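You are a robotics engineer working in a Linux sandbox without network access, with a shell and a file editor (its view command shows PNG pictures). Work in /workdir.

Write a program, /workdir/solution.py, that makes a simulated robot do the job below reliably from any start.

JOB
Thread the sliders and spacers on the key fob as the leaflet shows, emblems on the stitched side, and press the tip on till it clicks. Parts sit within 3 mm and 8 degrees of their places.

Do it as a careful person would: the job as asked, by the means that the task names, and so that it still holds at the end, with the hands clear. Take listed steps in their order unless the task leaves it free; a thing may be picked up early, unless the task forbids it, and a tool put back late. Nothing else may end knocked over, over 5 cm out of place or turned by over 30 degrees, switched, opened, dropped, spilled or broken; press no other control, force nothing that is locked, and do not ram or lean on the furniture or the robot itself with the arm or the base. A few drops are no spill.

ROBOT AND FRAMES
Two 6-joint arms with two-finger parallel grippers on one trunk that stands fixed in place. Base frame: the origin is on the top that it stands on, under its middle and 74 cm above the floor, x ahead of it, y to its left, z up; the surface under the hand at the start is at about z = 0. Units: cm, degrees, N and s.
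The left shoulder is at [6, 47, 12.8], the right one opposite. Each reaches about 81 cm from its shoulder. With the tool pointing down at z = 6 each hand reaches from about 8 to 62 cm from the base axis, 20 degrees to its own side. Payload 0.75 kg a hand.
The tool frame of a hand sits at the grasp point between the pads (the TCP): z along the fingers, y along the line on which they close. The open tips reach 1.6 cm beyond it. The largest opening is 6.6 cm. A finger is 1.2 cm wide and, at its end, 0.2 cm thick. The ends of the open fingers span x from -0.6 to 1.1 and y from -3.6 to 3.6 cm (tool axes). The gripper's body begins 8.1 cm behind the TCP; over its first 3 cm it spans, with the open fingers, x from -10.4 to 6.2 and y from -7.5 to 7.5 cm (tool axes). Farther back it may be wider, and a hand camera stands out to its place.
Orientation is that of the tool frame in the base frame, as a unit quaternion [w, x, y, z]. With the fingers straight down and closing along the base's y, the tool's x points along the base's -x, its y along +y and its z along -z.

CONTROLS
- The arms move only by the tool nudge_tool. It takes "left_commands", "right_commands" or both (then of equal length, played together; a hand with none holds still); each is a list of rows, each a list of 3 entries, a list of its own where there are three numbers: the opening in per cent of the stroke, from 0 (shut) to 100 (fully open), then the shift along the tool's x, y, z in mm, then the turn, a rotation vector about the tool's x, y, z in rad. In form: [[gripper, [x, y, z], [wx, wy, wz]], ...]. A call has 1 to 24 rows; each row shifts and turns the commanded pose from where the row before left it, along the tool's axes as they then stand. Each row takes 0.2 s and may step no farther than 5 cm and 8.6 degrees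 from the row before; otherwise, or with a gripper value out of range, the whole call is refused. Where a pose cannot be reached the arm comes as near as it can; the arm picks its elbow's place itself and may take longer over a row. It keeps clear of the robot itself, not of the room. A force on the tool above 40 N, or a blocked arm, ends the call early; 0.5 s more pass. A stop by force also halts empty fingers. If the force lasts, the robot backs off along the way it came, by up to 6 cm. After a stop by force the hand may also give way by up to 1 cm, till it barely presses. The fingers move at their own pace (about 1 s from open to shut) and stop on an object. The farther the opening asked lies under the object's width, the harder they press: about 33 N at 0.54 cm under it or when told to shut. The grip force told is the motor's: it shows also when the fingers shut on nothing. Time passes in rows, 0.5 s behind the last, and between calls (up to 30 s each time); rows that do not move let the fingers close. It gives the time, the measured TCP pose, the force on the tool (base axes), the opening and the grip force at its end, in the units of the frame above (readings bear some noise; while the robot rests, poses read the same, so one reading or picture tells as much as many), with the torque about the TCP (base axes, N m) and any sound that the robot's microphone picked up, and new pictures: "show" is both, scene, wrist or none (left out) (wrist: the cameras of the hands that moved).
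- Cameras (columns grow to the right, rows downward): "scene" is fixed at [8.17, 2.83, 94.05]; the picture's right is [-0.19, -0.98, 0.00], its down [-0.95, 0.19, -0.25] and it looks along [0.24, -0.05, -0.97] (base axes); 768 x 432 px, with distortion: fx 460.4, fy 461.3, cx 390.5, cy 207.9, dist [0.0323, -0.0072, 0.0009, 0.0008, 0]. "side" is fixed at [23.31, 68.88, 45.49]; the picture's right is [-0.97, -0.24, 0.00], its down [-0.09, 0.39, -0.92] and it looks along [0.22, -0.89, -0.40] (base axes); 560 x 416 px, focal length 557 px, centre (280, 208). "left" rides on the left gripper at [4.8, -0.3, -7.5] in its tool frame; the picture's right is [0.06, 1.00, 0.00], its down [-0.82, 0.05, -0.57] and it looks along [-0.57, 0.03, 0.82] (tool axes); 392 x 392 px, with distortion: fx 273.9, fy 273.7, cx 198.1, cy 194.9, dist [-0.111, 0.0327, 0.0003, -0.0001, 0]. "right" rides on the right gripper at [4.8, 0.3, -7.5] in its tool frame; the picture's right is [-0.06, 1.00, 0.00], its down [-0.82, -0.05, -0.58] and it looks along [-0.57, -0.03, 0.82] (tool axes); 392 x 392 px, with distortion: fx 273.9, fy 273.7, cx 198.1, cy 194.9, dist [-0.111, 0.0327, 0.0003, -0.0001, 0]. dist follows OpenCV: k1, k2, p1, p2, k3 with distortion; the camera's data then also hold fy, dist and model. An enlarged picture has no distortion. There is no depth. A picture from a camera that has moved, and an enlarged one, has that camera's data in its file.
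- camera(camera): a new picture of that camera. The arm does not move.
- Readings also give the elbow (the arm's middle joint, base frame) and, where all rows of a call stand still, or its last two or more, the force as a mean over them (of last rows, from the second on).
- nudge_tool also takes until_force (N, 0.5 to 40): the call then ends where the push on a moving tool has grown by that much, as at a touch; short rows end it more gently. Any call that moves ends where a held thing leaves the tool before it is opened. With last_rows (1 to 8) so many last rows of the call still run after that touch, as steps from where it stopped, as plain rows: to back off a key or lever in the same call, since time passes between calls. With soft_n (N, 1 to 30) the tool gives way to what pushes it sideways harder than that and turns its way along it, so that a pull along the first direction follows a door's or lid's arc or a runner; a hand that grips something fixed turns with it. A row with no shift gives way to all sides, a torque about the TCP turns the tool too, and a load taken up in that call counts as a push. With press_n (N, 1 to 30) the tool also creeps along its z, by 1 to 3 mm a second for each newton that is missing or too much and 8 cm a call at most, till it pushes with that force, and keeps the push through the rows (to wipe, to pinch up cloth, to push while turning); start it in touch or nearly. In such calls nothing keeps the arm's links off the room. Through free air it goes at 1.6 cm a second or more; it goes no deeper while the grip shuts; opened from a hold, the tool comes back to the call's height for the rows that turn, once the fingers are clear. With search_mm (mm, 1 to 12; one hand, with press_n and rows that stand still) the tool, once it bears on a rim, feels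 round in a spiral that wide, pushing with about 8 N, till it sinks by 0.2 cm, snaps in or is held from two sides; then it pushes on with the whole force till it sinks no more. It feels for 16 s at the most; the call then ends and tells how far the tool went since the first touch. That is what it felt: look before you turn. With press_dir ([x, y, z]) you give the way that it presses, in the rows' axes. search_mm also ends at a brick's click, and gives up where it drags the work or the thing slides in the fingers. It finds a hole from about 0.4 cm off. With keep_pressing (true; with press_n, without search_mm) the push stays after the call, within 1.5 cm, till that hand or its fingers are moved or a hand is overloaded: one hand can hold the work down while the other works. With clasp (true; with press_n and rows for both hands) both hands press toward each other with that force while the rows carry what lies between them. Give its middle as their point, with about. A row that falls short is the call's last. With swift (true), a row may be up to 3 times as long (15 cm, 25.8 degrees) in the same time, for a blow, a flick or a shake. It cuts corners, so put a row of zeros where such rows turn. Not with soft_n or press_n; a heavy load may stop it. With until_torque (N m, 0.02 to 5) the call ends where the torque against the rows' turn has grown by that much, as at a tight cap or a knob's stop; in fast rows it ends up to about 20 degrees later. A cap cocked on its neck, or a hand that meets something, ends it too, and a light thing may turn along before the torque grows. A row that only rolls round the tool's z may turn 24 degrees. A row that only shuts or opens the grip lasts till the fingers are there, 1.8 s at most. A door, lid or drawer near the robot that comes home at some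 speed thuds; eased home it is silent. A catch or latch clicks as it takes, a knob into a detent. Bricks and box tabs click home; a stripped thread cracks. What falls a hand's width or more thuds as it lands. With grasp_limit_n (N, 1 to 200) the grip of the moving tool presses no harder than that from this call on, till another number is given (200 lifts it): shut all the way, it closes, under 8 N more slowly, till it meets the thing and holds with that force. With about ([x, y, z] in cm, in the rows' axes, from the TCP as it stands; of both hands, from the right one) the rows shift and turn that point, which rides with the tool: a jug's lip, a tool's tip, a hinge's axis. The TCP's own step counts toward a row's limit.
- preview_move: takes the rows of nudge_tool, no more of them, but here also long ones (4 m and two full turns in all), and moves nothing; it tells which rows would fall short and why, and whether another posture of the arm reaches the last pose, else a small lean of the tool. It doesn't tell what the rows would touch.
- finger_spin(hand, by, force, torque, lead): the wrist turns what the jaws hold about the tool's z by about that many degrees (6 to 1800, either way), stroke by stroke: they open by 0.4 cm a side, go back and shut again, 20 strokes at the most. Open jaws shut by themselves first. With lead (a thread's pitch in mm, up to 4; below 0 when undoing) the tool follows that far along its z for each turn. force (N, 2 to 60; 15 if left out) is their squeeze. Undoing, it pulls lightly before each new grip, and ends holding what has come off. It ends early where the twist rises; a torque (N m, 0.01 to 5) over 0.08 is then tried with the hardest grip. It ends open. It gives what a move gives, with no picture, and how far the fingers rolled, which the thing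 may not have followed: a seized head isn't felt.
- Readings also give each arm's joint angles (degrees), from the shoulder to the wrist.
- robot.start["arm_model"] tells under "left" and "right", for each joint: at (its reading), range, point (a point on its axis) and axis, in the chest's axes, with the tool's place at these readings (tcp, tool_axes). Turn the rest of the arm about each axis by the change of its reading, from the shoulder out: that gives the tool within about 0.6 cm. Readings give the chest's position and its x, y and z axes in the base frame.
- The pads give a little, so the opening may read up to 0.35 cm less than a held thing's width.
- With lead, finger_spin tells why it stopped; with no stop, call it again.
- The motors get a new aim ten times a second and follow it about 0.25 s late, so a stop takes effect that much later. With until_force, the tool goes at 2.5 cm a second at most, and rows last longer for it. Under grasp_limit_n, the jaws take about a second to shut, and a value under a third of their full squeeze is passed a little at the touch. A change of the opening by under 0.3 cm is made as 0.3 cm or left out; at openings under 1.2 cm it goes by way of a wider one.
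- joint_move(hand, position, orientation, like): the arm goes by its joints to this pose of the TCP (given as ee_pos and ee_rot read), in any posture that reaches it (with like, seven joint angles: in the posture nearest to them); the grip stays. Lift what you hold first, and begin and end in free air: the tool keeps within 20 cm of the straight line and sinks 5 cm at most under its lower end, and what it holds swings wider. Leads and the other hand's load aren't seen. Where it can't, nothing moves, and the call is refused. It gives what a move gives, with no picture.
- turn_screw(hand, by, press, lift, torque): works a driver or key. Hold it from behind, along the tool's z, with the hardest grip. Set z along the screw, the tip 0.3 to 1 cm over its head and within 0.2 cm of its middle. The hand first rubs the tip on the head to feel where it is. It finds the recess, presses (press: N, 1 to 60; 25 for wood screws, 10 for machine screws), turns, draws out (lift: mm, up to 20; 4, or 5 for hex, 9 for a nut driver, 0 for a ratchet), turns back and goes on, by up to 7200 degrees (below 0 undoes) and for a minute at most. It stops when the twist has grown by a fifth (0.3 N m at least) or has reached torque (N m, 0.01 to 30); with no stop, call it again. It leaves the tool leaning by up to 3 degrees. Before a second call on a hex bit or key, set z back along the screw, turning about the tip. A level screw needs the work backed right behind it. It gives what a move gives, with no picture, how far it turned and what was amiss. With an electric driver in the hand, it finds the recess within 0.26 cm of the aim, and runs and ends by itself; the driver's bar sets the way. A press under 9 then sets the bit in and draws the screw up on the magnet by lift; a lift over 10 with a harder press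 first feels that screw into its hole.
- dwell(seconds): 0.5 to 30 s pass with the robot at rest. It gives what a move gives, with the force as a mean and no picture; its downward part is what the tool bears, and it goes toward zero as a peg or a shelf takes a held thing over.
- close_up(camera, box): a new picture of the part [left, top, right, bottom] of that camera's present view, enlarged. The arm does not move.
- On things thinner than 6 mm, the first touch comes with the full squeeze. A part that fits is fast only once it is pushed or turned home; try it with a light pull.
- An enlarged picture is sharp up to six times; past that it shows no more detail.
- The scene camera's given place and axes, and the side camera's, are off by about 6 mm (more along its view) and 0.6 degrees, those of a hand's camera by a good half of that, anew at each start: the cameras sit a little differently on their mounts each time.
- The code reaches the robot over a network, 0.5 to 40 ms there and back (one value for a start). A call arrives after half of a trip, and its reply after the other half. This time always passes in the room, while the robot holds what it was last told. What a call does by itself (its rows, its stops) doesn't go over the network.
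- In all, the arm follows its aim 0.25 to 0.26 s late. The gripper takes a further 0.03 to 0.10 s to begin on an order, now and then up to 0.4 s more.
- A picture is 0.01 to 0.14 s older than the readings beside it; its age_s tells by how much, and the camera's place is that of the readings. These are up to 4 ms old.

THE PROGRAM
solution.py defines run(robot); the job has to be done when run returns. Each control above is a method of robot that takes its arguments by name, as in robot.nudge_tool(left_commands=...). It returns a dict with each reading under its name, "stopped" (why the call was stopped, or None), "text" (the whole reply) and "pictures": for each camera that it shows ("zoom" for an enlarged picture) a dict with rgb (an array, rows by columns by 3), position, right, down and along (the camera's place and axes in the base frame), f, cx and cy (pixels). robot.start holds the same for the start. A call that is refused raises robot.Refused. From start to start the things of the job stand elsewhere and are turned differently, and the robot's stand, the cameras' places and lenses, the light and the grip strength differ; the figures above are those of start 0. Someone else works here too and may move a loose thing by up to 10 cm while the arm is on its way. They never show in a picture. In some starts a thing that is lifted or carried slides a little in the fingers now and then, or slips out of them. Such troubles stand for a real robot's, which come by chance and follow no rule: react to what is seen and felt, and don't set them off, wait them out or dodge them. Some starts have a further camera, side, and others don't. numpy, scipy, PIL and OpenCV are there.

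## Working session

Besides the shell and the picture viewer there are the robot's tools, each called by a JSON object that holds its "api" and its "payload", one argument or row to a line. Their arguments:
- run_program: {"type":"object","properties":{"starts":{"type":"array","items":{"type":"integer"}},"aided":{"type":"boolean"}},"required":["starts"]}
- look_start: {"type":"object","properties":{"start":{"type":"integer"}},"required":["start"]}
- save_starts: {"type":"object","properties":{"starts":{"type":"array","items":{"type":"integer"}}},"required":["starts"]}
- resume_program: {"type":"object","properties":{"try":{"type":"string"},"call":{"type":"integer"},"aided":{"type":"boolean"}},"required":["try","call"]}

Start 0 reads:
time: 0.0
left_ee_pos: [33.86, 9.82, 24.59]
left_ee_rot: [-0.004, 0.003, 1.0, 0.006]
left_force: [-0.2, -0.6, -0.1]
left_moment: [0.04, 0.04, 0.04]
left_opening: 6.6
left_finger_force: 0.1
left_joint angles: [53.2, 23.8, 0.0, 53.3, 0.0, 103.8, 52.8]
left_elbow: [16.49, 33.0, 37.91]
right_ee_pos: [31.72, -15.38, 22.43]
right_ee_rot: [-0.005, -0.004, 1.0, -0.006]
right_force: [0.5, 0.6, 0.0]
right_moment: [0.03, -0.01, -0.04]
right_opening: 6.6
right_finger_force: 0.0
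right_joint angles: [50.9, 10.0, 0.0, 77.9, 0.0, 93.0, 50.5]
right_elbow: [13.0, -38.4, 41.31]
chest position: [0.02, -0.01, 12.82]
chest axes: [[1.0, 0.0004, 0.0], [-0.0004, 1.0, 0.0], [0.0, 0.0, 1.0]]
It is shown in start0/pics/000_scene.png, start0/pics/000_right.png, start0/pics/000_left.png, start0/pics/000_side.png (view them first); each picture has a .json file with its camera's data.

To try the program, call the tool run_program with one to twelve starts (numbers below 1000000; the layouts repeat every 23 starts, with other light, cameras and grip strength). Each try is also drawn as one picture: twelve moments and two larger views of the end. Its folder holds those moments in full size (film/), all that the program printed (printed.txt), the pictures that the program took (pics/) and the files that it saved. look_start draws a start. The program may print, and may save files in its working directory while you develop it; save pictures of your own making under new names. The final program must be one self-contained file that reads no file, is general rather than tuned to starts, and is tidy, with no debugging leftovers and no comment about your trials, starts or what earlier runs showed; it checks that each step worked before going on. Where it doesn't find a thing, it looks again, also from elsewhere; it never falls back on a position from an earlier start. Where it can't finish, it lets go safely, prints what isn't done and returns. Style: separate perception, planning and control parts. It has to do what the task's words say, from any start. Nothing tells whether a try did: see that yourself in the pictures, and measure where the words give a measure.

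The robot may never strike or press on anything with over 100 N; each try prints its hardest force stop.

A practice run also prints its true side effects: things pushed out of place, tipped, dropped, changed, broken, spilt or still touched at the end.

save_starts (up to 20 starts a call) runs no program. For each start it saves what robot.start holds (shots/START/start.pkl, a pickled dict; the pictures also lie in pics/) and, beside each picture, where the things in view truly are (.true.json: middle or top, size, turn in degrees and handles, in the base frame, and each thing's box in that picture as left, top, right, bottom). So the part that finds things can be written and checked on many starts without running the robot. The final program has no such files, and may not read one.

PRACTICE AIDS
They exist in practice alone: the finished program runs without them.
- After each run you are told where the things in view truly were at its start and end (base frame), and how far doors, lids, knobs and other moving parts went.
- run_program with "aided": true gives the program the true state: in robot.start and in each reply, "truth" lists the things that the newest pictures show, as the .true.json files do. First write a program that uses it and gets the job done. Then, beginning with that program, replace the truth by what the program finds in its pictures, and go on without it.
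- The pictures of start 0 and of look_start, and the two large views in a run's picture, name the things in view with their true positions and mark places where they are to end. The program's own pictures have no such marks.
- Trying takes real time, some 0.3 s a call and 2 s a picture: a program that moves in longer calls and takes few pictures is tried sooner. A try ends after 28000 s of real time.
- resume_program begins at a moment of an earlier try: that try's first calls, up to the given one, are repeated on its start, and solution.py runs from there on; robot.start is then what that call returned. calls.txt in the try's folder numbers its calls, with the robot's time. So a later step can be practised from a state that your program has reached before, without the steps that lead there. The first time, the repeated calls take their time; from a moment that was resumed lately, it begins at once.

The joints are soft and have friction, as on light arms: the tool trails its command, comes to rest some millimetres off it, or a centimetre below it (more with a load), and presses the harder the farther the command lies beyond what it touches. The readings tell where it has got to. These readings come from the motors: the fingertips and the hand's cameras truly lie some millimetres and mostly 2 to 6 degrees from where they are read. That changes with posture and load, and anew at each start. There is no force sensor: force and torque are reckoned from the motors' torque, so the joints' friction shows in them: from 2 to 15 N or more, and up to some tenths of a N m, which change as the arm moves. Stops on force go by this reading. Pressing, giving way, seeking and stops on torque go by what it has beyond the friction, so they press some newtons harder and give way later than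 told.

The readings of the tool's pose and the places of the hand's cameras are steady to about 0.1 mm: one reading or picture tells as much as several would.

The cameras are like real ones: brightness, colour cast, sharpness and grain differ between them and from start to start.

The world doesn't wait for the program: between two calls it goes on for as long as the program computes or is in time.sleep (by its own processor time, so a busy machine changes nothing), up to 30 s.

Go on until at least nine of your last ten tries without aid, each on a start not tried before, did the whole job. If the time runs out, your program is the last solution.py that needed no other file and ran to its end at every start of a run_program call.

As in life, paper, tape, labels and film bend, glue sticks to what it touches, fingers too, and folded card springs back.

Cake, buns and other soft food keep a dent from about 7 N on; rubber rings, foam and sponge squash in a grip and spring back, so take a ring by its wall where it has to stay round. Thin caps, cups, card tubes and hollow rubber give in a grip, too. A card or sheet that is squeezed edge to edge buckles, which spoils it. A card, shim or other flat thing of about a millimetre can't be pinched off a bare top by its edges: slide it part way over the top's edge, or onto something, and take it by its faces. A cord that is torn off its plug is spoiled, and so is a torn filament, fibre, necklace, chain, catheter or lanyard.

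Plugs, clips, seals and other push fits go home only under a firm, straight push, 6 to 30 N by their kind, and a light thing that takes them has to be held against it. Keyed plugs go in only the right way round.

```bash
cd /workdir; ls -laR . | head -50; cat start0/pics/*.json; nproc; free -g; python3 -V
```

```text
.:
total 16
drwxr-xr-x  4 agent agent 4096 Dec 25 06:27 .
drwxr-xr-x 22 root  root  4096 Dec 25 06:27 ..
drwxr-xr-x  2 agent agent 4096 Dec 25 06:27 pics
drwxr-xr-x  3 agent agent 4096 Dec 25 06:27 start0

./pics:
total 8
drwxr-xr-x 2 agent agent 4096 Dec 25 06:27 .
drwxr-xr-x 4 agent agent 4096 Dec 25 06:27 ..

./start0:
total 12
drwxr-xr-x 3 agent agent 4096 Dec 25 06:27 .
drwxr-xr-x 4 agent agent 4096 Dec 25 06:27 ..
drwxr-xr-x 2 agent agent 4096 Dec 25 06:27 pics

./start0/pics:
total 1236
drwxr-xr-x 2 agent agent   4096 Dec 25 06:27 .
drwxr-xr-x 3 agent agent   4096 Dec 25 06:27 ..
-rw-r--r-- 1 agent agent    272 Jan  1  1970 000_left.json
-rw-r--r-- 1 agent agent 220667 Jan  1  1970 000_left.png
-rw-r--r-- 1 agent agent    275 Jan  1  1970 000_right.json
-rw-r--r-- 1 agent agent 235585 Jan  1  1970 000_right.png
-rw-r--r-- 1 agent agent    271 Jan  1  1970 000_scene.json
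-rw-r--r-- 1 agent agent 417231 Jan  1  1970 000_scene.png
-rw-r--r-- 1 agent agent    195 Jan  1  1970 000_side.json
-rw-r--r-- 1 agent agent 361593 Jan  1  1970 000_side.png
{"position": [29.23, 9.42, 32.07], "right": [-0.0537, 0.9985, 0.0125], "down": [0.8219, 0.0372, 0.5685], "along": [0.5671, 0.0408, -0.8226], "f": 273.9, "cx": 198.1, "cy": 194.9, "fy": 273.7, "dist": [-0.111, 0.0327, 0.0003, -0.0001, 0], "model": "radial", "age_s": 0.032}{"position": [27.05, -14.98, 30.0], "right": [0.0542, 0.9985, -0.0123], "down": [0.8225, -0.0376, 0.5675], "along": [0.5662, -0.0409, -0.8233], "f": 273.9, "cx": 198.1, "cy": 194.9, "fy": 273.7, "dist": [-0.111, 0.0327, 0.0003, -0.0001, 0], "model": "radial", "age_s": 0.052}{"position": [8.17, 2.83, 94.05], "right": [-0.1912, -0.9815, 0.0], "down": [-0.9514, 0.1854, -0.2458], "along": [0.2413, -0.047, -0.9693], "f": 460.4, "cx": 390.5, "cy": 207.9, "fy": 461.3, "dist": [0.0323, -0.0072, 0.0009, 0.0008, 0], "model": "radial", "age_s": 0.019}{"position": [23.31, 68.88, 45.49], "right": [-0.9719, -0.2354, 0.0], "down": [-0.0933, 0.3853, -0.918], "along": [0.2161, -0.8922, -0.3965], "f": 556.8, "cx": 280.0, "cy": 208.0, "age_s": 0.041}2
               total        used        free      shared  buff/cache   available
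Mem:               3           0           3           0           0           3
Swap:              0           0           0
Python 3.13.15
```

View /workdir/start0/pics/000_scene.png

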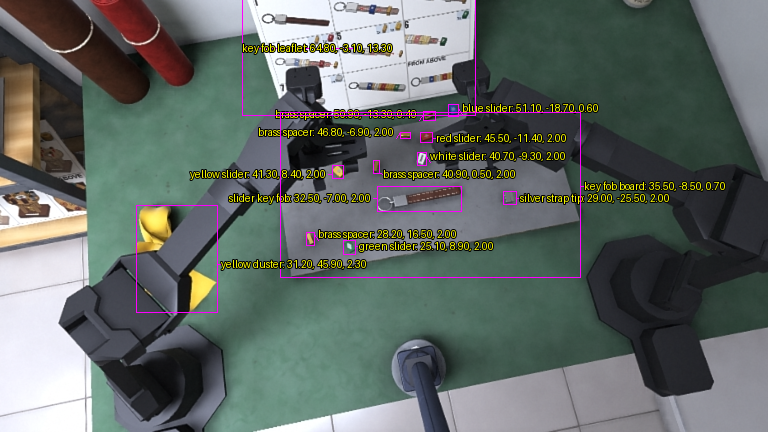

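View /workdir/start0/pics/000_right.png

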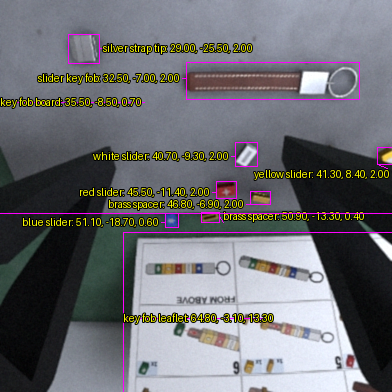

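View /workdir/start0/pics/000_left.png

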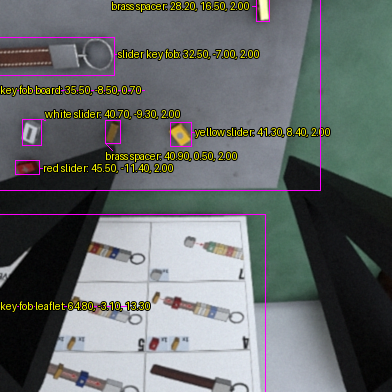

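View /workdir/start0/pics/000_side.png

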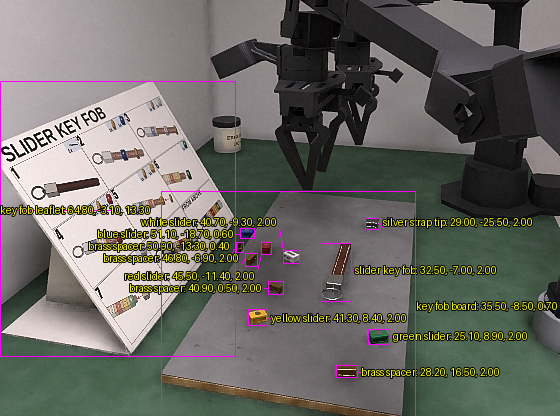

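{"api": "save_starts", "payload": {
  "starts": [0,1,2,3,4,5,6,7,8,9,10,11]
}}

```text
shots/0: start.pkl, pics/000_scene.true.json, pics/000_right.true.json, pics/000_left.true.json, pics/000_side.true.json
shots/1: start.pkl, pics/000_scene.true.json, pics/000_right.true.json, pics/000_left.true.json, pics/000_side.true.json
shots/2: start.pkl, pics/000_scene.true.json, pics/000_right.true.json, pics/000_left.true.json, pics/000_side.true.json
shots/3: start.pkl, pics/000_scene.true.json, pics/000_right.true.json, pics/000_left.true.json, pics/000_side.true.json
shots/4: start.pkl, pics/000_scene.true.json, pics/000_right.true.json, pics/000_left.true.json, pics/000_side.true.json
shots/5: start.pkl, pics/000_scene.true.json, pics/000_right.true.json, pics/000_left.true.json, pics/000_side.true.json
shots/6: start.pkl, pics/000_scene.true.json, pics/000_right.true.json, pics/000_left.true.json, pics/000_side.true.json
shots/7: start.pkl, pics/000_scene.true.json, pics/000_right.true.json, pics/000_left.true.json, pics/000_side.true.json
shots/8: start.pkl, pics/000_scene.true.json, pics/000_right.true.json, pics/000_left.true.json, pics/000_side.true.json
shots/9: start.pkl, pics/000_scene.true.json, pics/000_right.true.json, pics/000_left.true.json, pics/000_side.true.json
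shots/10: start.pkl, pics/000_scene.true.json, pics/000_right.true.json, pics/000_left.true.json, pics/000_side.true.json
shots/11: start.pkl, pics/000_scene.true.json, pics/000_right.true.json, pics/000_left.true.json, pics/000_side.true.json
```

```bash
cd /workdir; ls -la shots/0 shots/0/pics; cat shots/0/pics/000_scene.true.json; echo; python3 -c "
import pickle
d=pickle.load(open('shots/0/start.pkl','rb'))
for k,v in d.items():
    if k=='pictures':
        for c,p in v.items(): print(c,{a:(b.shape if a=='rgb' else b) for a,b in p.items()})
    else: print(k,':',v)
"; pip list 2>/dev/null
```

```text
shots/0:
total 2576
drwxr-xr-x  3 agent agent    4096 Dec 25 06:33 .
drwxr-xr-x 14 agent agent    4096 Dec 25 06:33 ..
drwxr-xr-x  2 agent agent    4096 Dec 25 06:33 pics
-rw-r--r--  1 agent agent 2621512 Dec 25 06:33 start.pkl

shots/0/pics:
total 1240
drwxr-xr-x 2 agent agent   4096 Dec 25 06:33 .
drwxr-xr-x 3 agent agent   4096 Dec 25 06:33 ..
-rw-r--r-- 1 agent agent    272 Jan  1  1970 000_left.json
-rw-r--r-- 1 agent agent 217510 Jan  1  1970 000_left.png
-rw-r--r-- 1 agent agent   2238 Jan  1  1970 000_left.true.json
-rw-r--r-- 1 agent agent    275 Jan  1  1970 000_right.json
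-rw-r--r-- 1 agent agent 232910 Jan  1  1970 000_right.png
-rw-r--r-- 1 agent agent   2300 Jan  1  1970 000_right.true.json
-rw-r--r-- 1 agent agent    271 Jan  1  1970 000_scene.json
-rw-r--r-- 1 agent agent 414819 Jan  1  1970 000_scene.png
-rw-r--r-- 1 agent agent   2424 Jan  1  1970 000_scene.true.json
-rw-r--r-- 1 agent agent    195 Jan  1  1970 000_side.json
-rw-r--r-- 1 agent agent 356170 Jan  1  1970 000_side.png
-rw-r--r-- 1 agent agent   2392 Jan  1  1970 000_side.true.json
{"time_s": 0.0, "things": [{"name": "slider key fob", "centre": [32.5, -7.0, 2.0], "size": [1.1, 3.3, 17.8], "yaw": 90.0, "tilt": 90, "foot_top_z": [1.4, 2.5], "box": [377, 186, 461, 211]}, {"name": "blue slider", "centre": [51.1, -18.7, 0.6], "size": [1.4, 2.3, 1.1], "yaw": -86.0, "tilt": 0, "foot_top_z": [0.0, 1.1], "box": [448, 104, 458, 116]}, {"name": "brass spacer", "centre": [46.8, -6.9, 2.0], "size": [0.8, 2.3, 1.1], "yaw": 166.0, "tilt": 0, "foot_top_z": [1.4, 2.5], "box": [400, 132, 410, 138]}, {"name": "white slider", "centre": [40.7, -9.3, 2.0], "size": [1.4, 2.3, 1.1], "yaw": 59.0, "tilt": 0, "foot_top_z": [1.4, 2.5], "box": [417, 152, 426, 165]}, {"name": "brass spacer", "centre": [50.9, -13.3, 0.4], "size": [0.8, 2.3, 1.1], "yaw": -75.0, "tilt": 90, "foot_top_z": [0.0, 0.8], "box": [423, 111, 435, 120]}, {"name": "red slider", "centre": [45.5, -11.4, 2.0], "size": [1.4, 2.3, 1.1], "yaw": -171.0, "tilt": 0, "foot_top_z": [1.4, 2.5], "box": [420, 132, 432, 142]}, {"name": "brass spacer", "centre": [28.2, 16.5, 2.0], "size": [0.8, 2.3, 1.1], "yaw": 102.0, "tilt": 0, "foot_top_z": [1.4, 2.5], "box": [306, 232, 314, 245]}, {"name": "yellow slider", "centre": [41.3, 8.4, 2.0], "size": [1.4, 2.3, 1.1], "yaw": -55.0, "tilt": 0, "foot_top_z": [1.4, 2.5], "box": [332, 165, 343, 178]}, {"name":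 "brass spacer", "centre": [40.9, 0.5, 2.0], "size": [0.8, 2.3, 1.1], "yaw": 64.0, "tilt": 0, "foot_top_z": [1.4, 2.5], "box": [373, 160, 379, 173]}, {"name": "green slider", "centre": [25.1, 8.9, 2.0], "size": [1.4, 2.3, 1.1], "yaw": -66.0, "tilt": 0, "foot_top_z": [1.4, 2.5], "box": [343, 240, 355, 254]}, {"name": "silver strap tip", "centre": [29.0, -25.5, 2.0], "size": [1.1, 2.3, 2.1], "yaw": -90.0, "tilt": 90, "foot_top_z": [1.4, 2.5], "box": [503, 191, 516, 204]}, {"name": "key fob board", "centre": [35.5, -8.5, 0.7], "size": [60.0, 28.0, 1.4], "yaw": -90.0, "tilt": 0, "foot_top_z": [0.0, 1.4], "box": [280, 112, 580, 277]}, {"name": "key fob leaflet", "centre": [64.8, -3.1, 13.3], "size": [42.0, 19.3, 26.5], "yaw": -90.0, "tilt": 0, "foot_top_z": [0.0, 26.5], "box": [242, -17, 475, 115]}, {"name": "yellow duster", "centre": [31.2, 45.9, 2.3], "corners": [[18.5, 42.3, 1.7], [23.5, 36.8, 0.1], [41.4, 45.2, 0.4], [42.1, 48.5, 0.2]], "top_z": 6.5, "own_corners": [[42.1, 48.5, 0.2], [32.7, 46.9, 0.1], [23.5, 36.8, 0.1], [33.2, 48.8, 6.2]], "lies_open": 0.2, "box": [136, 205, 217, 312]}]}
stopped : None
text : time: 0.0
left_ee_pos: [33.86, 9.82, 24.59]
left_ee_rot: [-0.004, 0.003, 1.0, 0.006]
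left_force: [-0.2, -0.6, -0.1]
left_moment: [0.04, 0.04, 0.04]
left_opening: 6.6
left_finger_force: 0.1
left_joint angles: [53.2, 23.8, 0.0, 53.3, 0.0, 103.8, 52.8]
left_elbow: [16.49, 33.0, 37.91]
right_ee_pos: [31.72, -15.38, 22.43]
right_ee_rot: [-0.005, -0.004, 1.0, -0.006]
right_force: [0.5, 0.6, 0.0]
right_moment: [0.03, -0.01, -0.04]
right_opening: 6.6
right_finger_force: 0.0
right_joint angles: [50.9, 10.0, 0.0, 77.9, 0.0, 93.0, 50.5]
right_elbow: [13.0, -38.4, 41.31]
chest position: [0.02, -0.01, 12.82]
chest axes: [[1.0, 0.0004, 0.0], [-0.0004, 1.0, 0.0], [0.0, 0.0, 1.0]]
time : 0.0
left_ee_pos : [33.86, 9.82, 24.59]
left_ee_rot : [-0.004, 0.003, 1.0, 0.006]
left_force : [-0.2, -0.6, -0.1]
left_moment : [0.04, 0.04, 0.04]
left_opening : 6.6
left_finger_force : 0.1
left_joint angles : [53.2, 23.8, 0.0, 53.3, 0.0, 103.8, 52.8]
left_elbow : [16.49, 33.0, 37.91]
right_ee_pos : [31.72, -15.38, 22.43]
right_ee_rot : [-0.005, -0.004, 1.0, -0.006]
right_force : [0.5, 0.6, 0.0]
right_moment : [0.03, -0.01, -0.04]
right_opening : 6.6
right_finger_force : 0.0
right_joint angles : [50.9, 10.0, 0.0, 77.9, 0.0, 93.0, 50.5]
right_elbow : [13.0, -38.4, 41.31]
chest position : [0.02, -0.01, 12.82]
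chest axes : [[1.0, 0.0004, 0.0], [-0.0004, 1.0, 0.0], [0.0, 0.0, 1.0]]
scene {'position': array([ 8.17,  2.83, 94.05]), 'right': array([-0.1912, -0.9815,  0.    ]), 'down': array([-0.9514,  0.1854, -0.2458]), 'along': array([ 0.2413, -0.047 , -0.9693]), 'f': 460.4, 'cx': 390.5, 'cy': 207.9, 'fy': 461.3, 'dist': array([ 0.0323, -0.0072,  0.0009,  0.0008,  0.    ]), 'model': 'radial', 'age_s': 0.019, 'rgb': (432, 768, 3)}
right {'position': array([ 27.05, -14.98,  30.  ]), 'right': array([ 0.0542,  0.9985, -0.0123]), 'down': array([ 0.8225, -0.0376,  0.5675]), 'along': array([ 0.5662, -0.0409, -0.8233]), 'f': 273.9, 'cx': 198.1, 'cy': 194.9, 'fy': 273.7, 'dist': array([-1.11e-01,  3.27e-02,  3.00e-04, -1.00e-04,  0.00e+00]), 'model': 'radial', 'age_s': 0.052, 'rgb': (392, 392, 3)}
left {'position': array([29.23,  9.42, 32.07]), 'right': array([-0.0537,  0.9985,  0.0125]), 'down': array([0.8219, 0.0372, 0.5685]), 'along': array([ 0.5671,  0.0408, -0.8226]), 'f': 273.9, 'cx': 198.1, 'cy': 194.9, 'fy': 273.7, 'dist': array([-1.11e-01,  3.27e-02,  3.00e-04, -1.00e-04,  0.00e+00]), 'model': 'radial', 'age_s': 0.032, 'rgb': (392, 392, 3)}
side {'position': array([23.31, 68.88, 45.49]), 'right': array([-0.9719, -0.2354,  0.    ]), 'down': array([-0.0933,  0.3853, -0.918 ]), 'along': array([ 0.2161, -0.8922, -0.3965]), 'f': 556.8, 'cx': 280.0, 'cy': 208.0, 'age_s': 0.041, 'rgb': (416, 560, 3)}
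arm_model : {'left': {'at': [53.18, 23.79, 0.0, 53.28, 0.02, 103.81, 52.83], 'range': [[-175.0, 175.0], [-104.0, 70.0], [0.0, 0.0], [2.0, 178.0], [-175.0, 175.0], [-105.0, 126.0], [-175.0, 175.0]], 'point': [[6.0, 47.0, -4.8], [6.0, 47.0, 0.0], [6.0, 47.0, 0.0], [16.52, 32.95, 25.05], [28.2, 17.35, 29.53], [34.05, 9.54, 31.76], [33.95, 9.67, 21.29]], 'axis': [[0.0, 0.0, -1.0], [0.8005, 0.5994, 0.0], [0.0, 0.0, 0.0], [0.8005, 0.5994, 0.0], [-0.5842, 0.7802, -0.2238], [0.8005, 0.5993, -0.0003], [0.0095, -0.0122, 0.9999]], 'slides': [False, False, False, False, False, False, False], 'tcp': [33.86, 9.79, 11.79], 'tool_axes': [[-0.9999, 0.0053, 0.0088], [0.0054, 0.9999, 0.0121], [-0.0087, 0.0122, -0.9999]]}, 'right': {'at': [50.88, 10.03, 0.0, 77.88, 0.04, 93.0, 50.49], 'range': [[-175.0, 175.0], [-104.0, 70.0], [0.0, 0.0], [2.0, 178.0], [-175.0, 175.0], [-105.0, 126.0], [-175.0, 175.0]], 'point': [[6.0, -47.0, -4.8], [6.0, -47.0, 0.0], [6.0, -47.0, 0.0], [13.0, -38.4, 28.51], [25.61, -22.89, 29.24], [31.91, -15.14, 29.6], [31.8, -15.26, 19.13]], 'axis': [[0.0, 0.0, 1.0], [-0.7758, 0.631, 0.0], [0.0, 0.0, 0.0], [-0.7758, 0.631, 0.0], [0.6306, 0.7753, 0.0364], [-0.7758, 0.631, 0.0007], [-0.0105, -0.0119, -0.9999]], 'slides': [False, False, False, False, False, False, False], 'tcp': [31.71, -15.38, 9.63], 'tool_axes': [[-0.9999, -0.0059, 0.0098], [-0.0061, 0.9999, -0.0119], [-0.0097, -0.0119, -0.9999]]}}
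```

```bash
cd /workdir; cat > tools.py <<'EOF'
import json, glob, numpy as np, cv2
def montage(files, out, cols=3, scale=1.0, size=None):
    ims=[cv2.imread(f) if isinstance(f,str) else f for f in files]
    if size: ims=[cv2.resize(i,size,interpolation=cv2.INTER_AREA) for i in ims]
    elif scale!=1: ims=[cv2.resize(i,None,fx=scale,fy=scale,interpolation=cv2.INTER_CUBIC if scale>1 else cv2.INTER_AREA) for i in ims]
    h=max(i.shape[0] for i in ims); w=max(i.shape[1] for i in ims)
    rows=(len(ims)+cols-1)//cols
    M=np.zeros((rows*h,cols*w,3),np.uint8)
    for k,i in enumerate(ims):
        M[(k//cols)*h:(k//cols)*h+i.shape[0],(k%cols)*w:(k%cols)*w+i.shape[1]]=i
    cv2.imwrite(out,M)
EOF
mkdir -p v; python3 -c "
from tools import *
montage([f'shots/{i}/pics/000_scene.png' for i in range(6)],'v/a.png',2)
montage([f'shots/{i}/pics/000_scene.png' for i in range(6,12)],'v/b.png',2)
for i in range(12):
    print('--',i)
    for t in json.load(open(f'shots/{i}/pics/000_scene.true.json'))['things']:
        print('  ',t['name'],t['centre'],t.get('size'),t.get('yaw'),t.get('tilt'),t.get('foot_top_z'))
"; python3 -c "import cv2,scipy,numpy,PIL;print(cv2.__version__,scipy.__version__,numpy.__version__)"; python3 -c "import torch"; python3 -c "import sklearn"; which gcc g++
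```

```text
-- 0
   slider key fob [32.5, -7.0, 2.0] [1.1, 3.3, 17.8] 90.0 90 [1.4, 2.5]
   blue slider [51.1, -18.7, 0.6] [1.4, 2.3, 1.1] -86.0 0 [0.0, 1.1]
   brass spacer [46.8, -6.9, 2.0] [0.8, 2.3, 1.1] 166.0 0 [1.4, 2.5]
   white slider [40.7, -9.3, 2.0] [1.4, 2.3, 1.1] 59.0 0 [1.4, 2.5]
   brass spacer [50.9, -13.3, 0.4] [0.8, 2.3, 1.1] -75.0 90 [0.0, 0.8]
   red slider [45.5, -11.4, 2.0] [1.4, 2.3, 1.1] -171.0 0 [1.4, 2.5]
   brass spacer [28.2, 16.5, 2.0] [0.8, 2.3, 1.1] 102.0 0 [1.4, 2.5]
   yellow slider [41.3, 8.4, 2.0] [1.4, 2.3, 1.1] -55.0 0 [1.4, 2.5]
   brass spacer [40.9, 0.5, 2.0] [0.8, 2.3, 1.1] 64.0 0 [1.4, 2.5]
   green slider [25.1, 8.9, 2.0] [1.4, 2.3, 1.1] -66.0 0 [1.4, 2.5]
   silver strap tip [29.0, -25.5, 2.0] [1.1, 2.3, 2.1] -90.0 90 [1.4, 2.5]
   key fob board [35.5, -8.5, 0.7] [60.0, 28.0, 1.4] -90.0 0 [0.0, 1.4]
   key fob leaflet [64.8, -3.1, 13.3] [42.0, 19.3, 26.5] -90.0 0 [0.0, 26.5]
   yellow duster [31.2, 45.9, 2.3] None None None None
-- 1
   slider key fob [32.7, 3.7, 2.0] [1.1, 3.3, 17.8] 90.0 90 [1.4, 2.5]
   blue slider [36.8, -13.2, 2.0] [1.4, 2.3, 1.1] 38.0 0 [1.4, 2.5]
   brass spacer [49.3, -9.5, 2.0] [0.8, 2.3, 1.1] 56.0 0 [1.4, 2.5]
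   white slider [49.3, 19.1, 2.0] [1.4, 2.3, 1.1] -88.0 0 [1.4, 2.5]
   brass spacer [42.8, -8.2, 2.0] [0.8, 2.3, 1.1] -105.0 0 [1.4, 2.5]
   red slider [43.9, 6.5, 2.0] [1.4, 2.3, 1.1] -70.0 0 [1.4, 2.5]
   brass spacer [32.8, 19.3, 2.0] [0.8, 2.3, 1.1] 120.0 0 [1.4, 2.5]
   yellow slider [46.7, 11.1, 2.0] [1.4, 2.3, 1.1] 7.0 0 [1.4, 2.5]
   brass spacer [45.3, 1.9, 2.0] [0.8, 2.3, 1.1] -99.0 0 [1.4, 2.5]
   green slider [26.8, 27.6, 2.0] [1.4, 2.3, 1.1] -36.0 0 [1.4, 2.5]
   silver strap tip [29.2, -14.9, 2.0] [1.1, 2.3, 2.1] -90.0 90 [1.4, 2.5]
   key fob board [35.7, 2.2, 0.7] [60.0, 28.0, 1.4] -90.0 0 [0.0, 1.4]
   key fob leaflet [65.8, -2.3, 13.3] [42.0, 19.3, 26.5] -93.0 0 [0.0, 26.5]
-- 2
   slider key fob [32.5, 3.0, 2.0] [1.1, 3.3, 17.8] 90.0 90 [1.4, 2.5]
   blue slider [40.6, 2.2, 2.0] [1.4, 2.3, 1.1] 165.0 0 [1.4, 2.5]
   brass spacer [40.5, 11.7, 2.0] [0.8, 2.3, 1.1] -4.0 0 [1.4, 2.5]
   white slider [51.0, 6.9, 1.2] [1.4, 2.3, 1.1] -106.0 90 [0.0, 2.3]
   brass spacer [50.6, -7.4, 0.6] [0.8, 2.3, 1.1] -155.0 0 [0.0, 1.1]
   red slider [40.7, -8.4, 2.0] [1.4, 2.3, 1.1] 132.0 0 [1.4, 2.5]
   brass spacer [26.5, 23.9, 2.0] [0.8, 2.3, 1.1] 54.0 0 [1.4, 2.5]
   yellow slider [46.5, 22.8, 2.0] [1.4, 2.3, 1.1] -168.0 0 [1.4, 2.5]
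   brass spacer [45.4, -0.9, 2.0] [0.8, 2.3, 1.1] 171.0 0 [1.4, 2.5]
   green slider [29.0, 18.5, 2.0] [1.4, 2.3, 1.1] -90.0 0 [1.4, 2.5]
   silver strap tip [29.0, -15.5, 2.0] [1.1, 2.3, 2.1] -90.0 90 [1.4, 2.5]
   key fob board [35.5, 1.5, 0.7] [60.0, 28.0, 1.4] -90.0 0 [0.0, 1.4]
   key fob leaflet [65.8, -0.6, 13.3] [42.0, 19.3, 26.5] -95.0 0 [0.0, 26.5]
   yellow duster [31.2, 55.9, 2.3] None None None None
-- 3
   slider key fob [32.5, 3.0, 2.0] [1.1, 3.3, 17.8] 90.0 90 [1.4, 2.5]
   blue slider [41.6, 7.1, 2.0] [1.4, 2.3, 1.1] 125.0 0 [1.4, 2.5]
   brass spacer [46.4, 14.8, 2.0] [0.8, 2.3, 1.1] 104.0 0 [1.4, 2.5]
   white slider [45.6, 18.5, 2.0] [1.4, 2.3, 1.1] 127.0 0 [1.4, 2.5]
   brass spacer [51.2, 2.5, 0.6] [0.8, 2.3, 1.1] 73.0 0 [0.0, 1.1]
   red slider [38.6, -5.9, 2.0] [1.4, 2.3, 1.1] 111.0 0 [1.4, 2.5]
   brass spacer [30.4, 19.0, 2.0] [0.8, 2.3, 1.1] -102.0 0 [1.4, 2.5]
   yellow slider [37.2, 18.1, 2.0] [1.4, 2.3, 1.1] 152.0 0 [1.4, 2.5]
   brass spacer [38.3, -15.6, 2.0] [0.8, 2.3, 1.1] -56.0 0 [1.4, 2.5]
   green slider [35.8, 30.4, 2.0] [1.4, 2.3, 1.1] -80.0 0 [1.4, 2.5]
   silver strap tip [29.0, -15.5, 2.0] [1.1, 2.3, 2.1] -90.0 90 [1.4, 2.5]
   key fob board [35.5, 1.5, 0.7] [60.0, 28.0, 1.4] -90.0 0 [0.0, 1.4]
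   key fob leaflet [65.8, 1.1, 13.3] [42.0, 19.3, 26.5] -92.0 0 [0.0, 26.5]
-- 4
   slider key fob [32.4, 3.4, 2.0] [1.1, 3.3, 17.8] 88.0 90 [1.4, 2.5]
   blue slider [46.9, -7.6, 2.0] [1.4, 2.3, 1.1] 149.0 0 [1.4, 2.5]
   brass spacer [45.3, -14.5, 2.0] [0.8, 2.3, 1.1] 25.0 0 [1.4, 2.5]
   white slider [51.3, 9.6, 1.2] [1.4, 2.3, 1.1] -76.0 90 [0.0, 2.3]
   brass spacer [41.9, -1.4, 2.0] [0.8, 2.3, 1.1] -49.0 0 [1.4, 2.5]
   red slider [51.4, 16.1, 0.7] [1.4, 2.3, 1.1] 32.0 90 [0.0, 1.4]
   brass spacer [34.7, 29.4, 2.0] [0.8, 2.3, 1.1] 73.0 0 [1.4, 2.5]
   yellow slider [45.5, -2.6, 2.0] [1.4, 2.3, 1.1] -169.0 0 [1.4, 2.5]
   brass spacer [38.6, 3.8, 2.0] [0.8, 2.3, 1.1] 38.0 0 [1.4, 2.5]
   green slider [31.7, 24.4, 2.0] [1.4, 2.3, 1.1] -126.0 0 [1.4, 2.5]
   silver strap tip [28.3, -15.0, 2.0] [1.1, 2.3, 2.1] -92.0 90 [1.4, 2.5]
   key fob board [35.3, 1.8, 0.7] [60.0, 28.0, 1.4] -92.0 0 [0.0, 1.4]
   key fob leaflet [65.9, -0.4, 13.3] [42.0, 19.3, 26.5] -93.0 0 [0.0, 26.5]
-- 5
   slider key fob [32.5, -7.0, 2.0] [1.1, 3.3, 17.8] 90.0 90 [1.4, 2.5]
   blue slider [45.2, -23.7, 2.0] [1.4, 2.3, 1.1] 17.0 0 [1.4, 2.5]
   brass spacer [51.2, 11.3, 0.4] [0.8, 2.3, 1.1] -166.0 90 [0.0, 0.8]
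   white slider [42.1, -19.0, 2.0] [1.4, 2.3, 1.1] -68.0 0 [1.4, 2.5]
   brass spacer [50.6, 2.2, 0.6] [0.8, 2.3, 1.1] 176.0 0 [0.0, 1.1]
   red slider [37.5, -26.4, 2.0] [1.4, 2.3, 1.1] 165.0 0 [1.4, 2.5]
   brass spacer [34.6, 12.7, 2.0] [0.8, 2.3, 1.1] 147.0 0 [1.4, 2.5]
   yellow slider [51.2, -11.6, 0.6] [1.4, 2.3, 1.1] -44.0 0 [0.0, 1.1]
   brass spacer [41.5, -11.6, 2.0] [0.8, 2.3, 1.1] -64.0 0 [1.4, 2.5]
   green slider [34.2, 18.6, 2.0] [1.4, 2.3, 1.1] -93.0 0 [1.4, 2.5]
   silver strap tip [29.0, -25.5, 2.0] [1.1, 2.3, 2.1] -90.0 90 [1.4, 2.5]
   key fob board [35.5, -8.5, 0.7] [60.0, 28.0, 1.4] -90.0 0 [0.0, 1.4]
   key fob leaflet [66.9, -9.3, 13.3] [42.0, 19.3, 26.5] -90.0 0 [0.0, 26.5]
   yellow duster [31.2, 45.9, 2.3] None None None None
-- 6
   slider key fob [31.3, 9.3, 2.0] [1.1, 3.3, 17.8] 85.0 90 [1.4, 2.5]
   blue slider [44.1, -10.3, 2.0] [1.4, 2.3, 1.1] -160.0 0 [1.4, 2.5]
   brass spacer [38.3, 16.9, 2.0] [0.8, 2.3, 1.1] -5.0 0 [1.4, 2.5]
   white slider [46.9, -2.0, 2.0] [1.4, 2.3, 1.1] -123.0 0 [1.4, 2.5]
   brass spacer [36.0, 4.1, 2.0] [0.8, 2.3, 1.1] 57.0 0 [1.4, 2.5]
   red slider [38.8, -4.6, 2.0] [1.4, 2.3, 1.1] 161.0 0 [1.4, 2.5]
   brass spacer [35.1, 30.5, 2.0] [0.8, 2.3, 1.1] 56.0 0 [1.4, 2.5]
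   yellow slider [49.3, 10.6, 0.7] [1.4, 2.3, 1.1] 175.0 90 [0.0, 1.4]
   brass spacer [48.9, 17.3, 2.0] [0.8, 2.3, 1.1] 151.0 0 [1.4, 2.5]
   green slider [31.1, 26.6, 2.0] [1.4, 2.3, 1.1] -148.0 0 [1.4, 2.5]
   silver strap tip [26.2, -8.8, 2.0] [1.1, 2.3, 2.1] -95.0 90 [1.4, 2.5]
   key fob board [34.2, 7.6, 0.7] [60.0, 28.0, 1.4] -95.0 0 [0.0, 1.4]
   yellow duster [31.2, 55.9, 2.3] None None None None
   key fob leaflet [66.9, 1.0, 13.3] [42.0, 19.3, 26.5] -86.0 0 [0.0, 26.5]
-- 7
   slider key fob [30.8, 3.7, 2.0] [1.1, 3.3, 17.8] 89.0 90 [1.4, 2.5]
   blue slider [42.8, 5.2, 2.0] [1.4, 2.3, 1.1] -136.0 0 [1.4, 2.5]
   brass spacer [45.2, -1.2, 2.0] [0.8, 2.3, 1.1] -62.0 0 [1.4, 2.5]
   white slider [37.8, -9.2, 2.0] [1.4, 2.3, 1.1] 157.0 0 [1.4, 2.5]
   brass spacer [45.3, -16.6, 2.0] [0.8, 2.3, 1.1] 123.0 0 [1.4, 2.5]
   red slider [42.3, -5.7, 2.0] [1.4, 2.3, 1.1] 63.0 0 [1.4, 2.5]
   brass spacer [32.0, 17.5, 2.0] [0.8, 2.3, 1.1] 94.0 0 [1.4, 2.5]
   yellow slider [36.2, 0.9, 2.0] [1.4, 2.3, 1.1] -35.0 0 [1.4, 2.5]
   brass spacer [47.5, 5.3, 2.0] [0.8, 2.3, 1.1] -176.0 0 [1.4, 2.5]
   green slider [34.9, 31.7, 2.0] [1.4, 2.3, 1.1] -126.0 0 [1.4, 2.5]
   silver strap tip [27.0, -14.7, 2.0] [1.1, 2.3, 2.1] -91.0 90 [1.4, 2.5]
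   key fob board [33.8, 2.2, 0.7] [60.0, 28.0, 1.4] -91.0 0 [0.0, 1.4]
   key fob leaflet [66.9, -1.0, 13.3] [42.0, 19.3, 26.5] -90.0 0 [0.0, 26.5]
-- 8
   slider key fob [32.0, 6.2, 2.0] [1.1, 3.3, 17.8] 89.0 90 [1.4, 2.5]
   blue slider [39.7, 9.2, 2.0] [1.4, 2.3, 1.1] -11.0 0 [1.4, 2.5]
   brass spacer [47.9, 9.1, 2.0] [0.8, 2.3, 1.1] -152.0 0 [1.4, 2.5]
   white slider [43.1, 19.7, 2.0] [1.4, 2.3, 1.1] 163.0 0 [1.4, 2.5]
   brass spacer [42.1, -2.1, 2.0] [0.8, 2.3, 1.1] -106.0 0 [1.4, 2.5]
   red slider [36.5, -0.2, 2.0] [1.4, 2.3, 1.1] 47.0 0 [1.4, 2.5]
   brass spacer [35.0, 34.5, 2.0] [0.8, 2.3, 1.1] 115.0 0 [1.4, 2.5]
   yellow slider [47.4, -6.6, 2.0] [1.4, 2.3, 1.1] 175.0 0 [1.4, 2.5]
   brass spacer [42.6, 0.6, 2.0] [0.8, 2.3, 1.1] -81.0 0 [1.4, 2.5]
   green slider [31.1, 25.9, 2.0] [1.4, 2.3, 1.1] -154.0 0 [1.4, 2.5]
   silver strap tip [28.0, -12.3, 2.0] [1.1, 2.3, 2.1] -92.0 90 [1.4, 2.5]
   key fob board [35.0, 4.6, 0.7] [60.0, 28.0, 1.4] -92.0 0 [0.0, 1.4]
   key fob leaflet [62.2, 13.2, 13.3] [42.0, 19.3, 26.5] -92.0 0 [0.0, 26.5]
   yellow duster [31.2, 60.9, 2.3] None None None None
-- 9
   slider key fob [32.6, 6.8, 2.0] [1.1, 3.3, 17.8] 91.0 90 [1.4, 2.5]
   blue slider [47.1, 1.5, 2.0] [1.4, 2.3, 1.1] 163.0 0 [1.4, 2.5]
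   brass spacer [45.0, 12.6, 2.0] [0.8, 2.3, 1.1] 67.0 0 [1.4, 2.5]
   white slider [36.9, 0.1, 2.0] [1.4, 2.3, 1.1] 74.0 0 [1.4, 2.5]
   brass spacer [50.8, 16.0, 0.4] [0.8, 2.3, 1.1] -82.0 90 [0.0, 0.8]
   red slider [43.0, -15.1, 2.0] [1.4, 2.3, 1.1] 21.0 0 [1.4, 2.5]
   brass spacer [32.9, 32.1, 2.0] [0.8, 2.3, 1.1] 104.0 0 [1.4, 2.5]
   yellow slider [43.4, -1.2, 2.0] [1.4, 2.3, 1.1] 111.0 0 [1.4, 2.5]
   brass spacer [42.6, -10.7, 2.0] [0.8, 2.3, 1.1] -141.0 0 [1.4, 2.5]
   green slider [25.2, 30.5, 2.0] [1.4, 2.3, 1.1] 46.0 0 [1.4, 2.5]
   silver strap tip [29.5, -11.9, 2.0] [1.1, 2.3, 2.1] -89.0 90 [1.4, 2.5]
   key fob board [35.6, 5.3, 0.7] [60.0, 28.0, 1.4] -89.0 0 [0.0, 1.4]
   key fob leaflet [63.6, 4.1, 13.3] [42.0, 19.3, 26.5] -89.0 0 [0.0, 26.5]
-- 10
   slider key fob [31.0, -0.3, 2.0] [1.1, 3.3, 17.8] 87.0 90 [1.4, 2.5]
   blue slider [43.2, 8.6, 2.0] [1.4, 2.3, 1.1] 175.0 0 [1.4, 2.5]
   brass spacer [41.6, -11.2, 2.0] [0.8, 2.3, 1.1] 69.0 0 [1.4, 2.5]
   white slider [36.0, 1.1, 2.0] [1.4, 2.3, 1.1] -26.0 0 [1.4, 2.5]
   brass spacer [43.7, -17.8, 2.0] [0.8, 2.3, 1.1] -57.0 0 [1.4, 2.5]
   red slider [39.7, -14.5, 2.0] [1.4, 2.3, 1.1] -104.0 0 [1.4, 2.5]
   brass spacer [34.1, 13.3, 2.0] [0.8, 2.3, 1.1] -73.0 0 [1.4, 2.5]
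   yellow slider [40.2, 1.9, 2.0] [1.4, 2.3, 1.1] 109.0 0 [1.4, 2.5]
   brass spacer [45.0, -4.2, 2.0] [0.8, 2.3, 1.1] 115.0 0 [1.4, 2.5]
   green slider [26.5, 21.5, 2.0] [1.4, 2.3, 1.1] -39.0 0 [1.4, 2.5]
   silver strap tip [26.4, -18.6, 2.0] [1.1, 2.3, 2.1] -93.0 90 [1.4, 2.5]
   key fob board [33.9, -2.0, 0.7] [60.0, 28.0, 1.4] -93.0 0 [0.0, 1.4]
   key fob leaflet [66.1, -2.6, 13.3] [42.0, 19.3, 26.5] -93.0 0 [0.0, 26.5]
   yellow duster [31.2, 50.9, 2.3] None None None None
-- 11
   slider key fob [32.5, -2.0, 2.0] [1.1, 3.3, 17.8] 90.0 90 [1.4, 2.5]
   blue slider [37.9, -10.7, 2.0] [1.4, 2.3, 1.1] -153.0 0 [1.4, 2.5]
   brass spacer [41.7, 5.1, 2.0] [0.8, 2.3, 1.1] -107.0 0 [1.4, 2.5]
   white slider [51.3, -8.3, 0.6] [1.4, 2.3, 1.1] 57.0 0 [0.0, 1.1]
   brass spacer [40.0, -0.1, 2.0] [0.8, 2.3, 1.1] -148.0 0 [1.4, 2.5]
   red slider [51.4, 2.1, 0.6] [1.4, 2.3, 1.1] 29.0 0 [0.0, 1.1]
   brass spacer [34.3, 22.6, 2.0] [0.8, 2.3, 1.1] 97.0 0 [1.4, 2.5]
   yellow slider [39.5, 9.4, 2.0] [1.4, 2.3, 1.1] 178.0 0 [1.4, 2.5]
   brass spacer [45.7, -17.3, 2.0] [0.8, 2.3, 1.1] 71.0 0 [1.4, 2.5]
   green slider [25.3, 13.6, 2.0] [1.4, 2.3, 1.1] 116.0 0 [1.4, 2.5]
   silver strap tip [29.0, -20.5, 2.0] [1.1, 2.3, 2.1] -90.0 90 [1.4, 2.5]
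   key fob board [35.5, -3.5, 0.7] [60.0, 28.0, 1.4] -90.0 0 [0.0, 1.4]
   key fob leaflet [65.6, 7.6, 13.3] [42.0, 19.3, 26.5] -84.0 0 [0.0, 26.5]
   yellow duster [31.2, 50.9, 2.3] None None None None
4.12.0 1.16.1 2.3.5Traceback (most recent call last):
  File "<string>", line 1, in <module>
    import torch
ModuleNotFoundError: No module named 'torch'
Traceback (most recent call last):
  File "<string>", line 1, in <module>
    import sklearn
ModuleNotFoundError: No module named 'sklearn'
which: no gcc in (/usr/local/sbin:/usr/local/bin:/usr/sbin:/usr/bin:/sbin:/bin)
which: no g++ in (/usr/local/sbin:/usr/local/bin:/usr/sbin:/usr/bin:/sbin:/bin)
```

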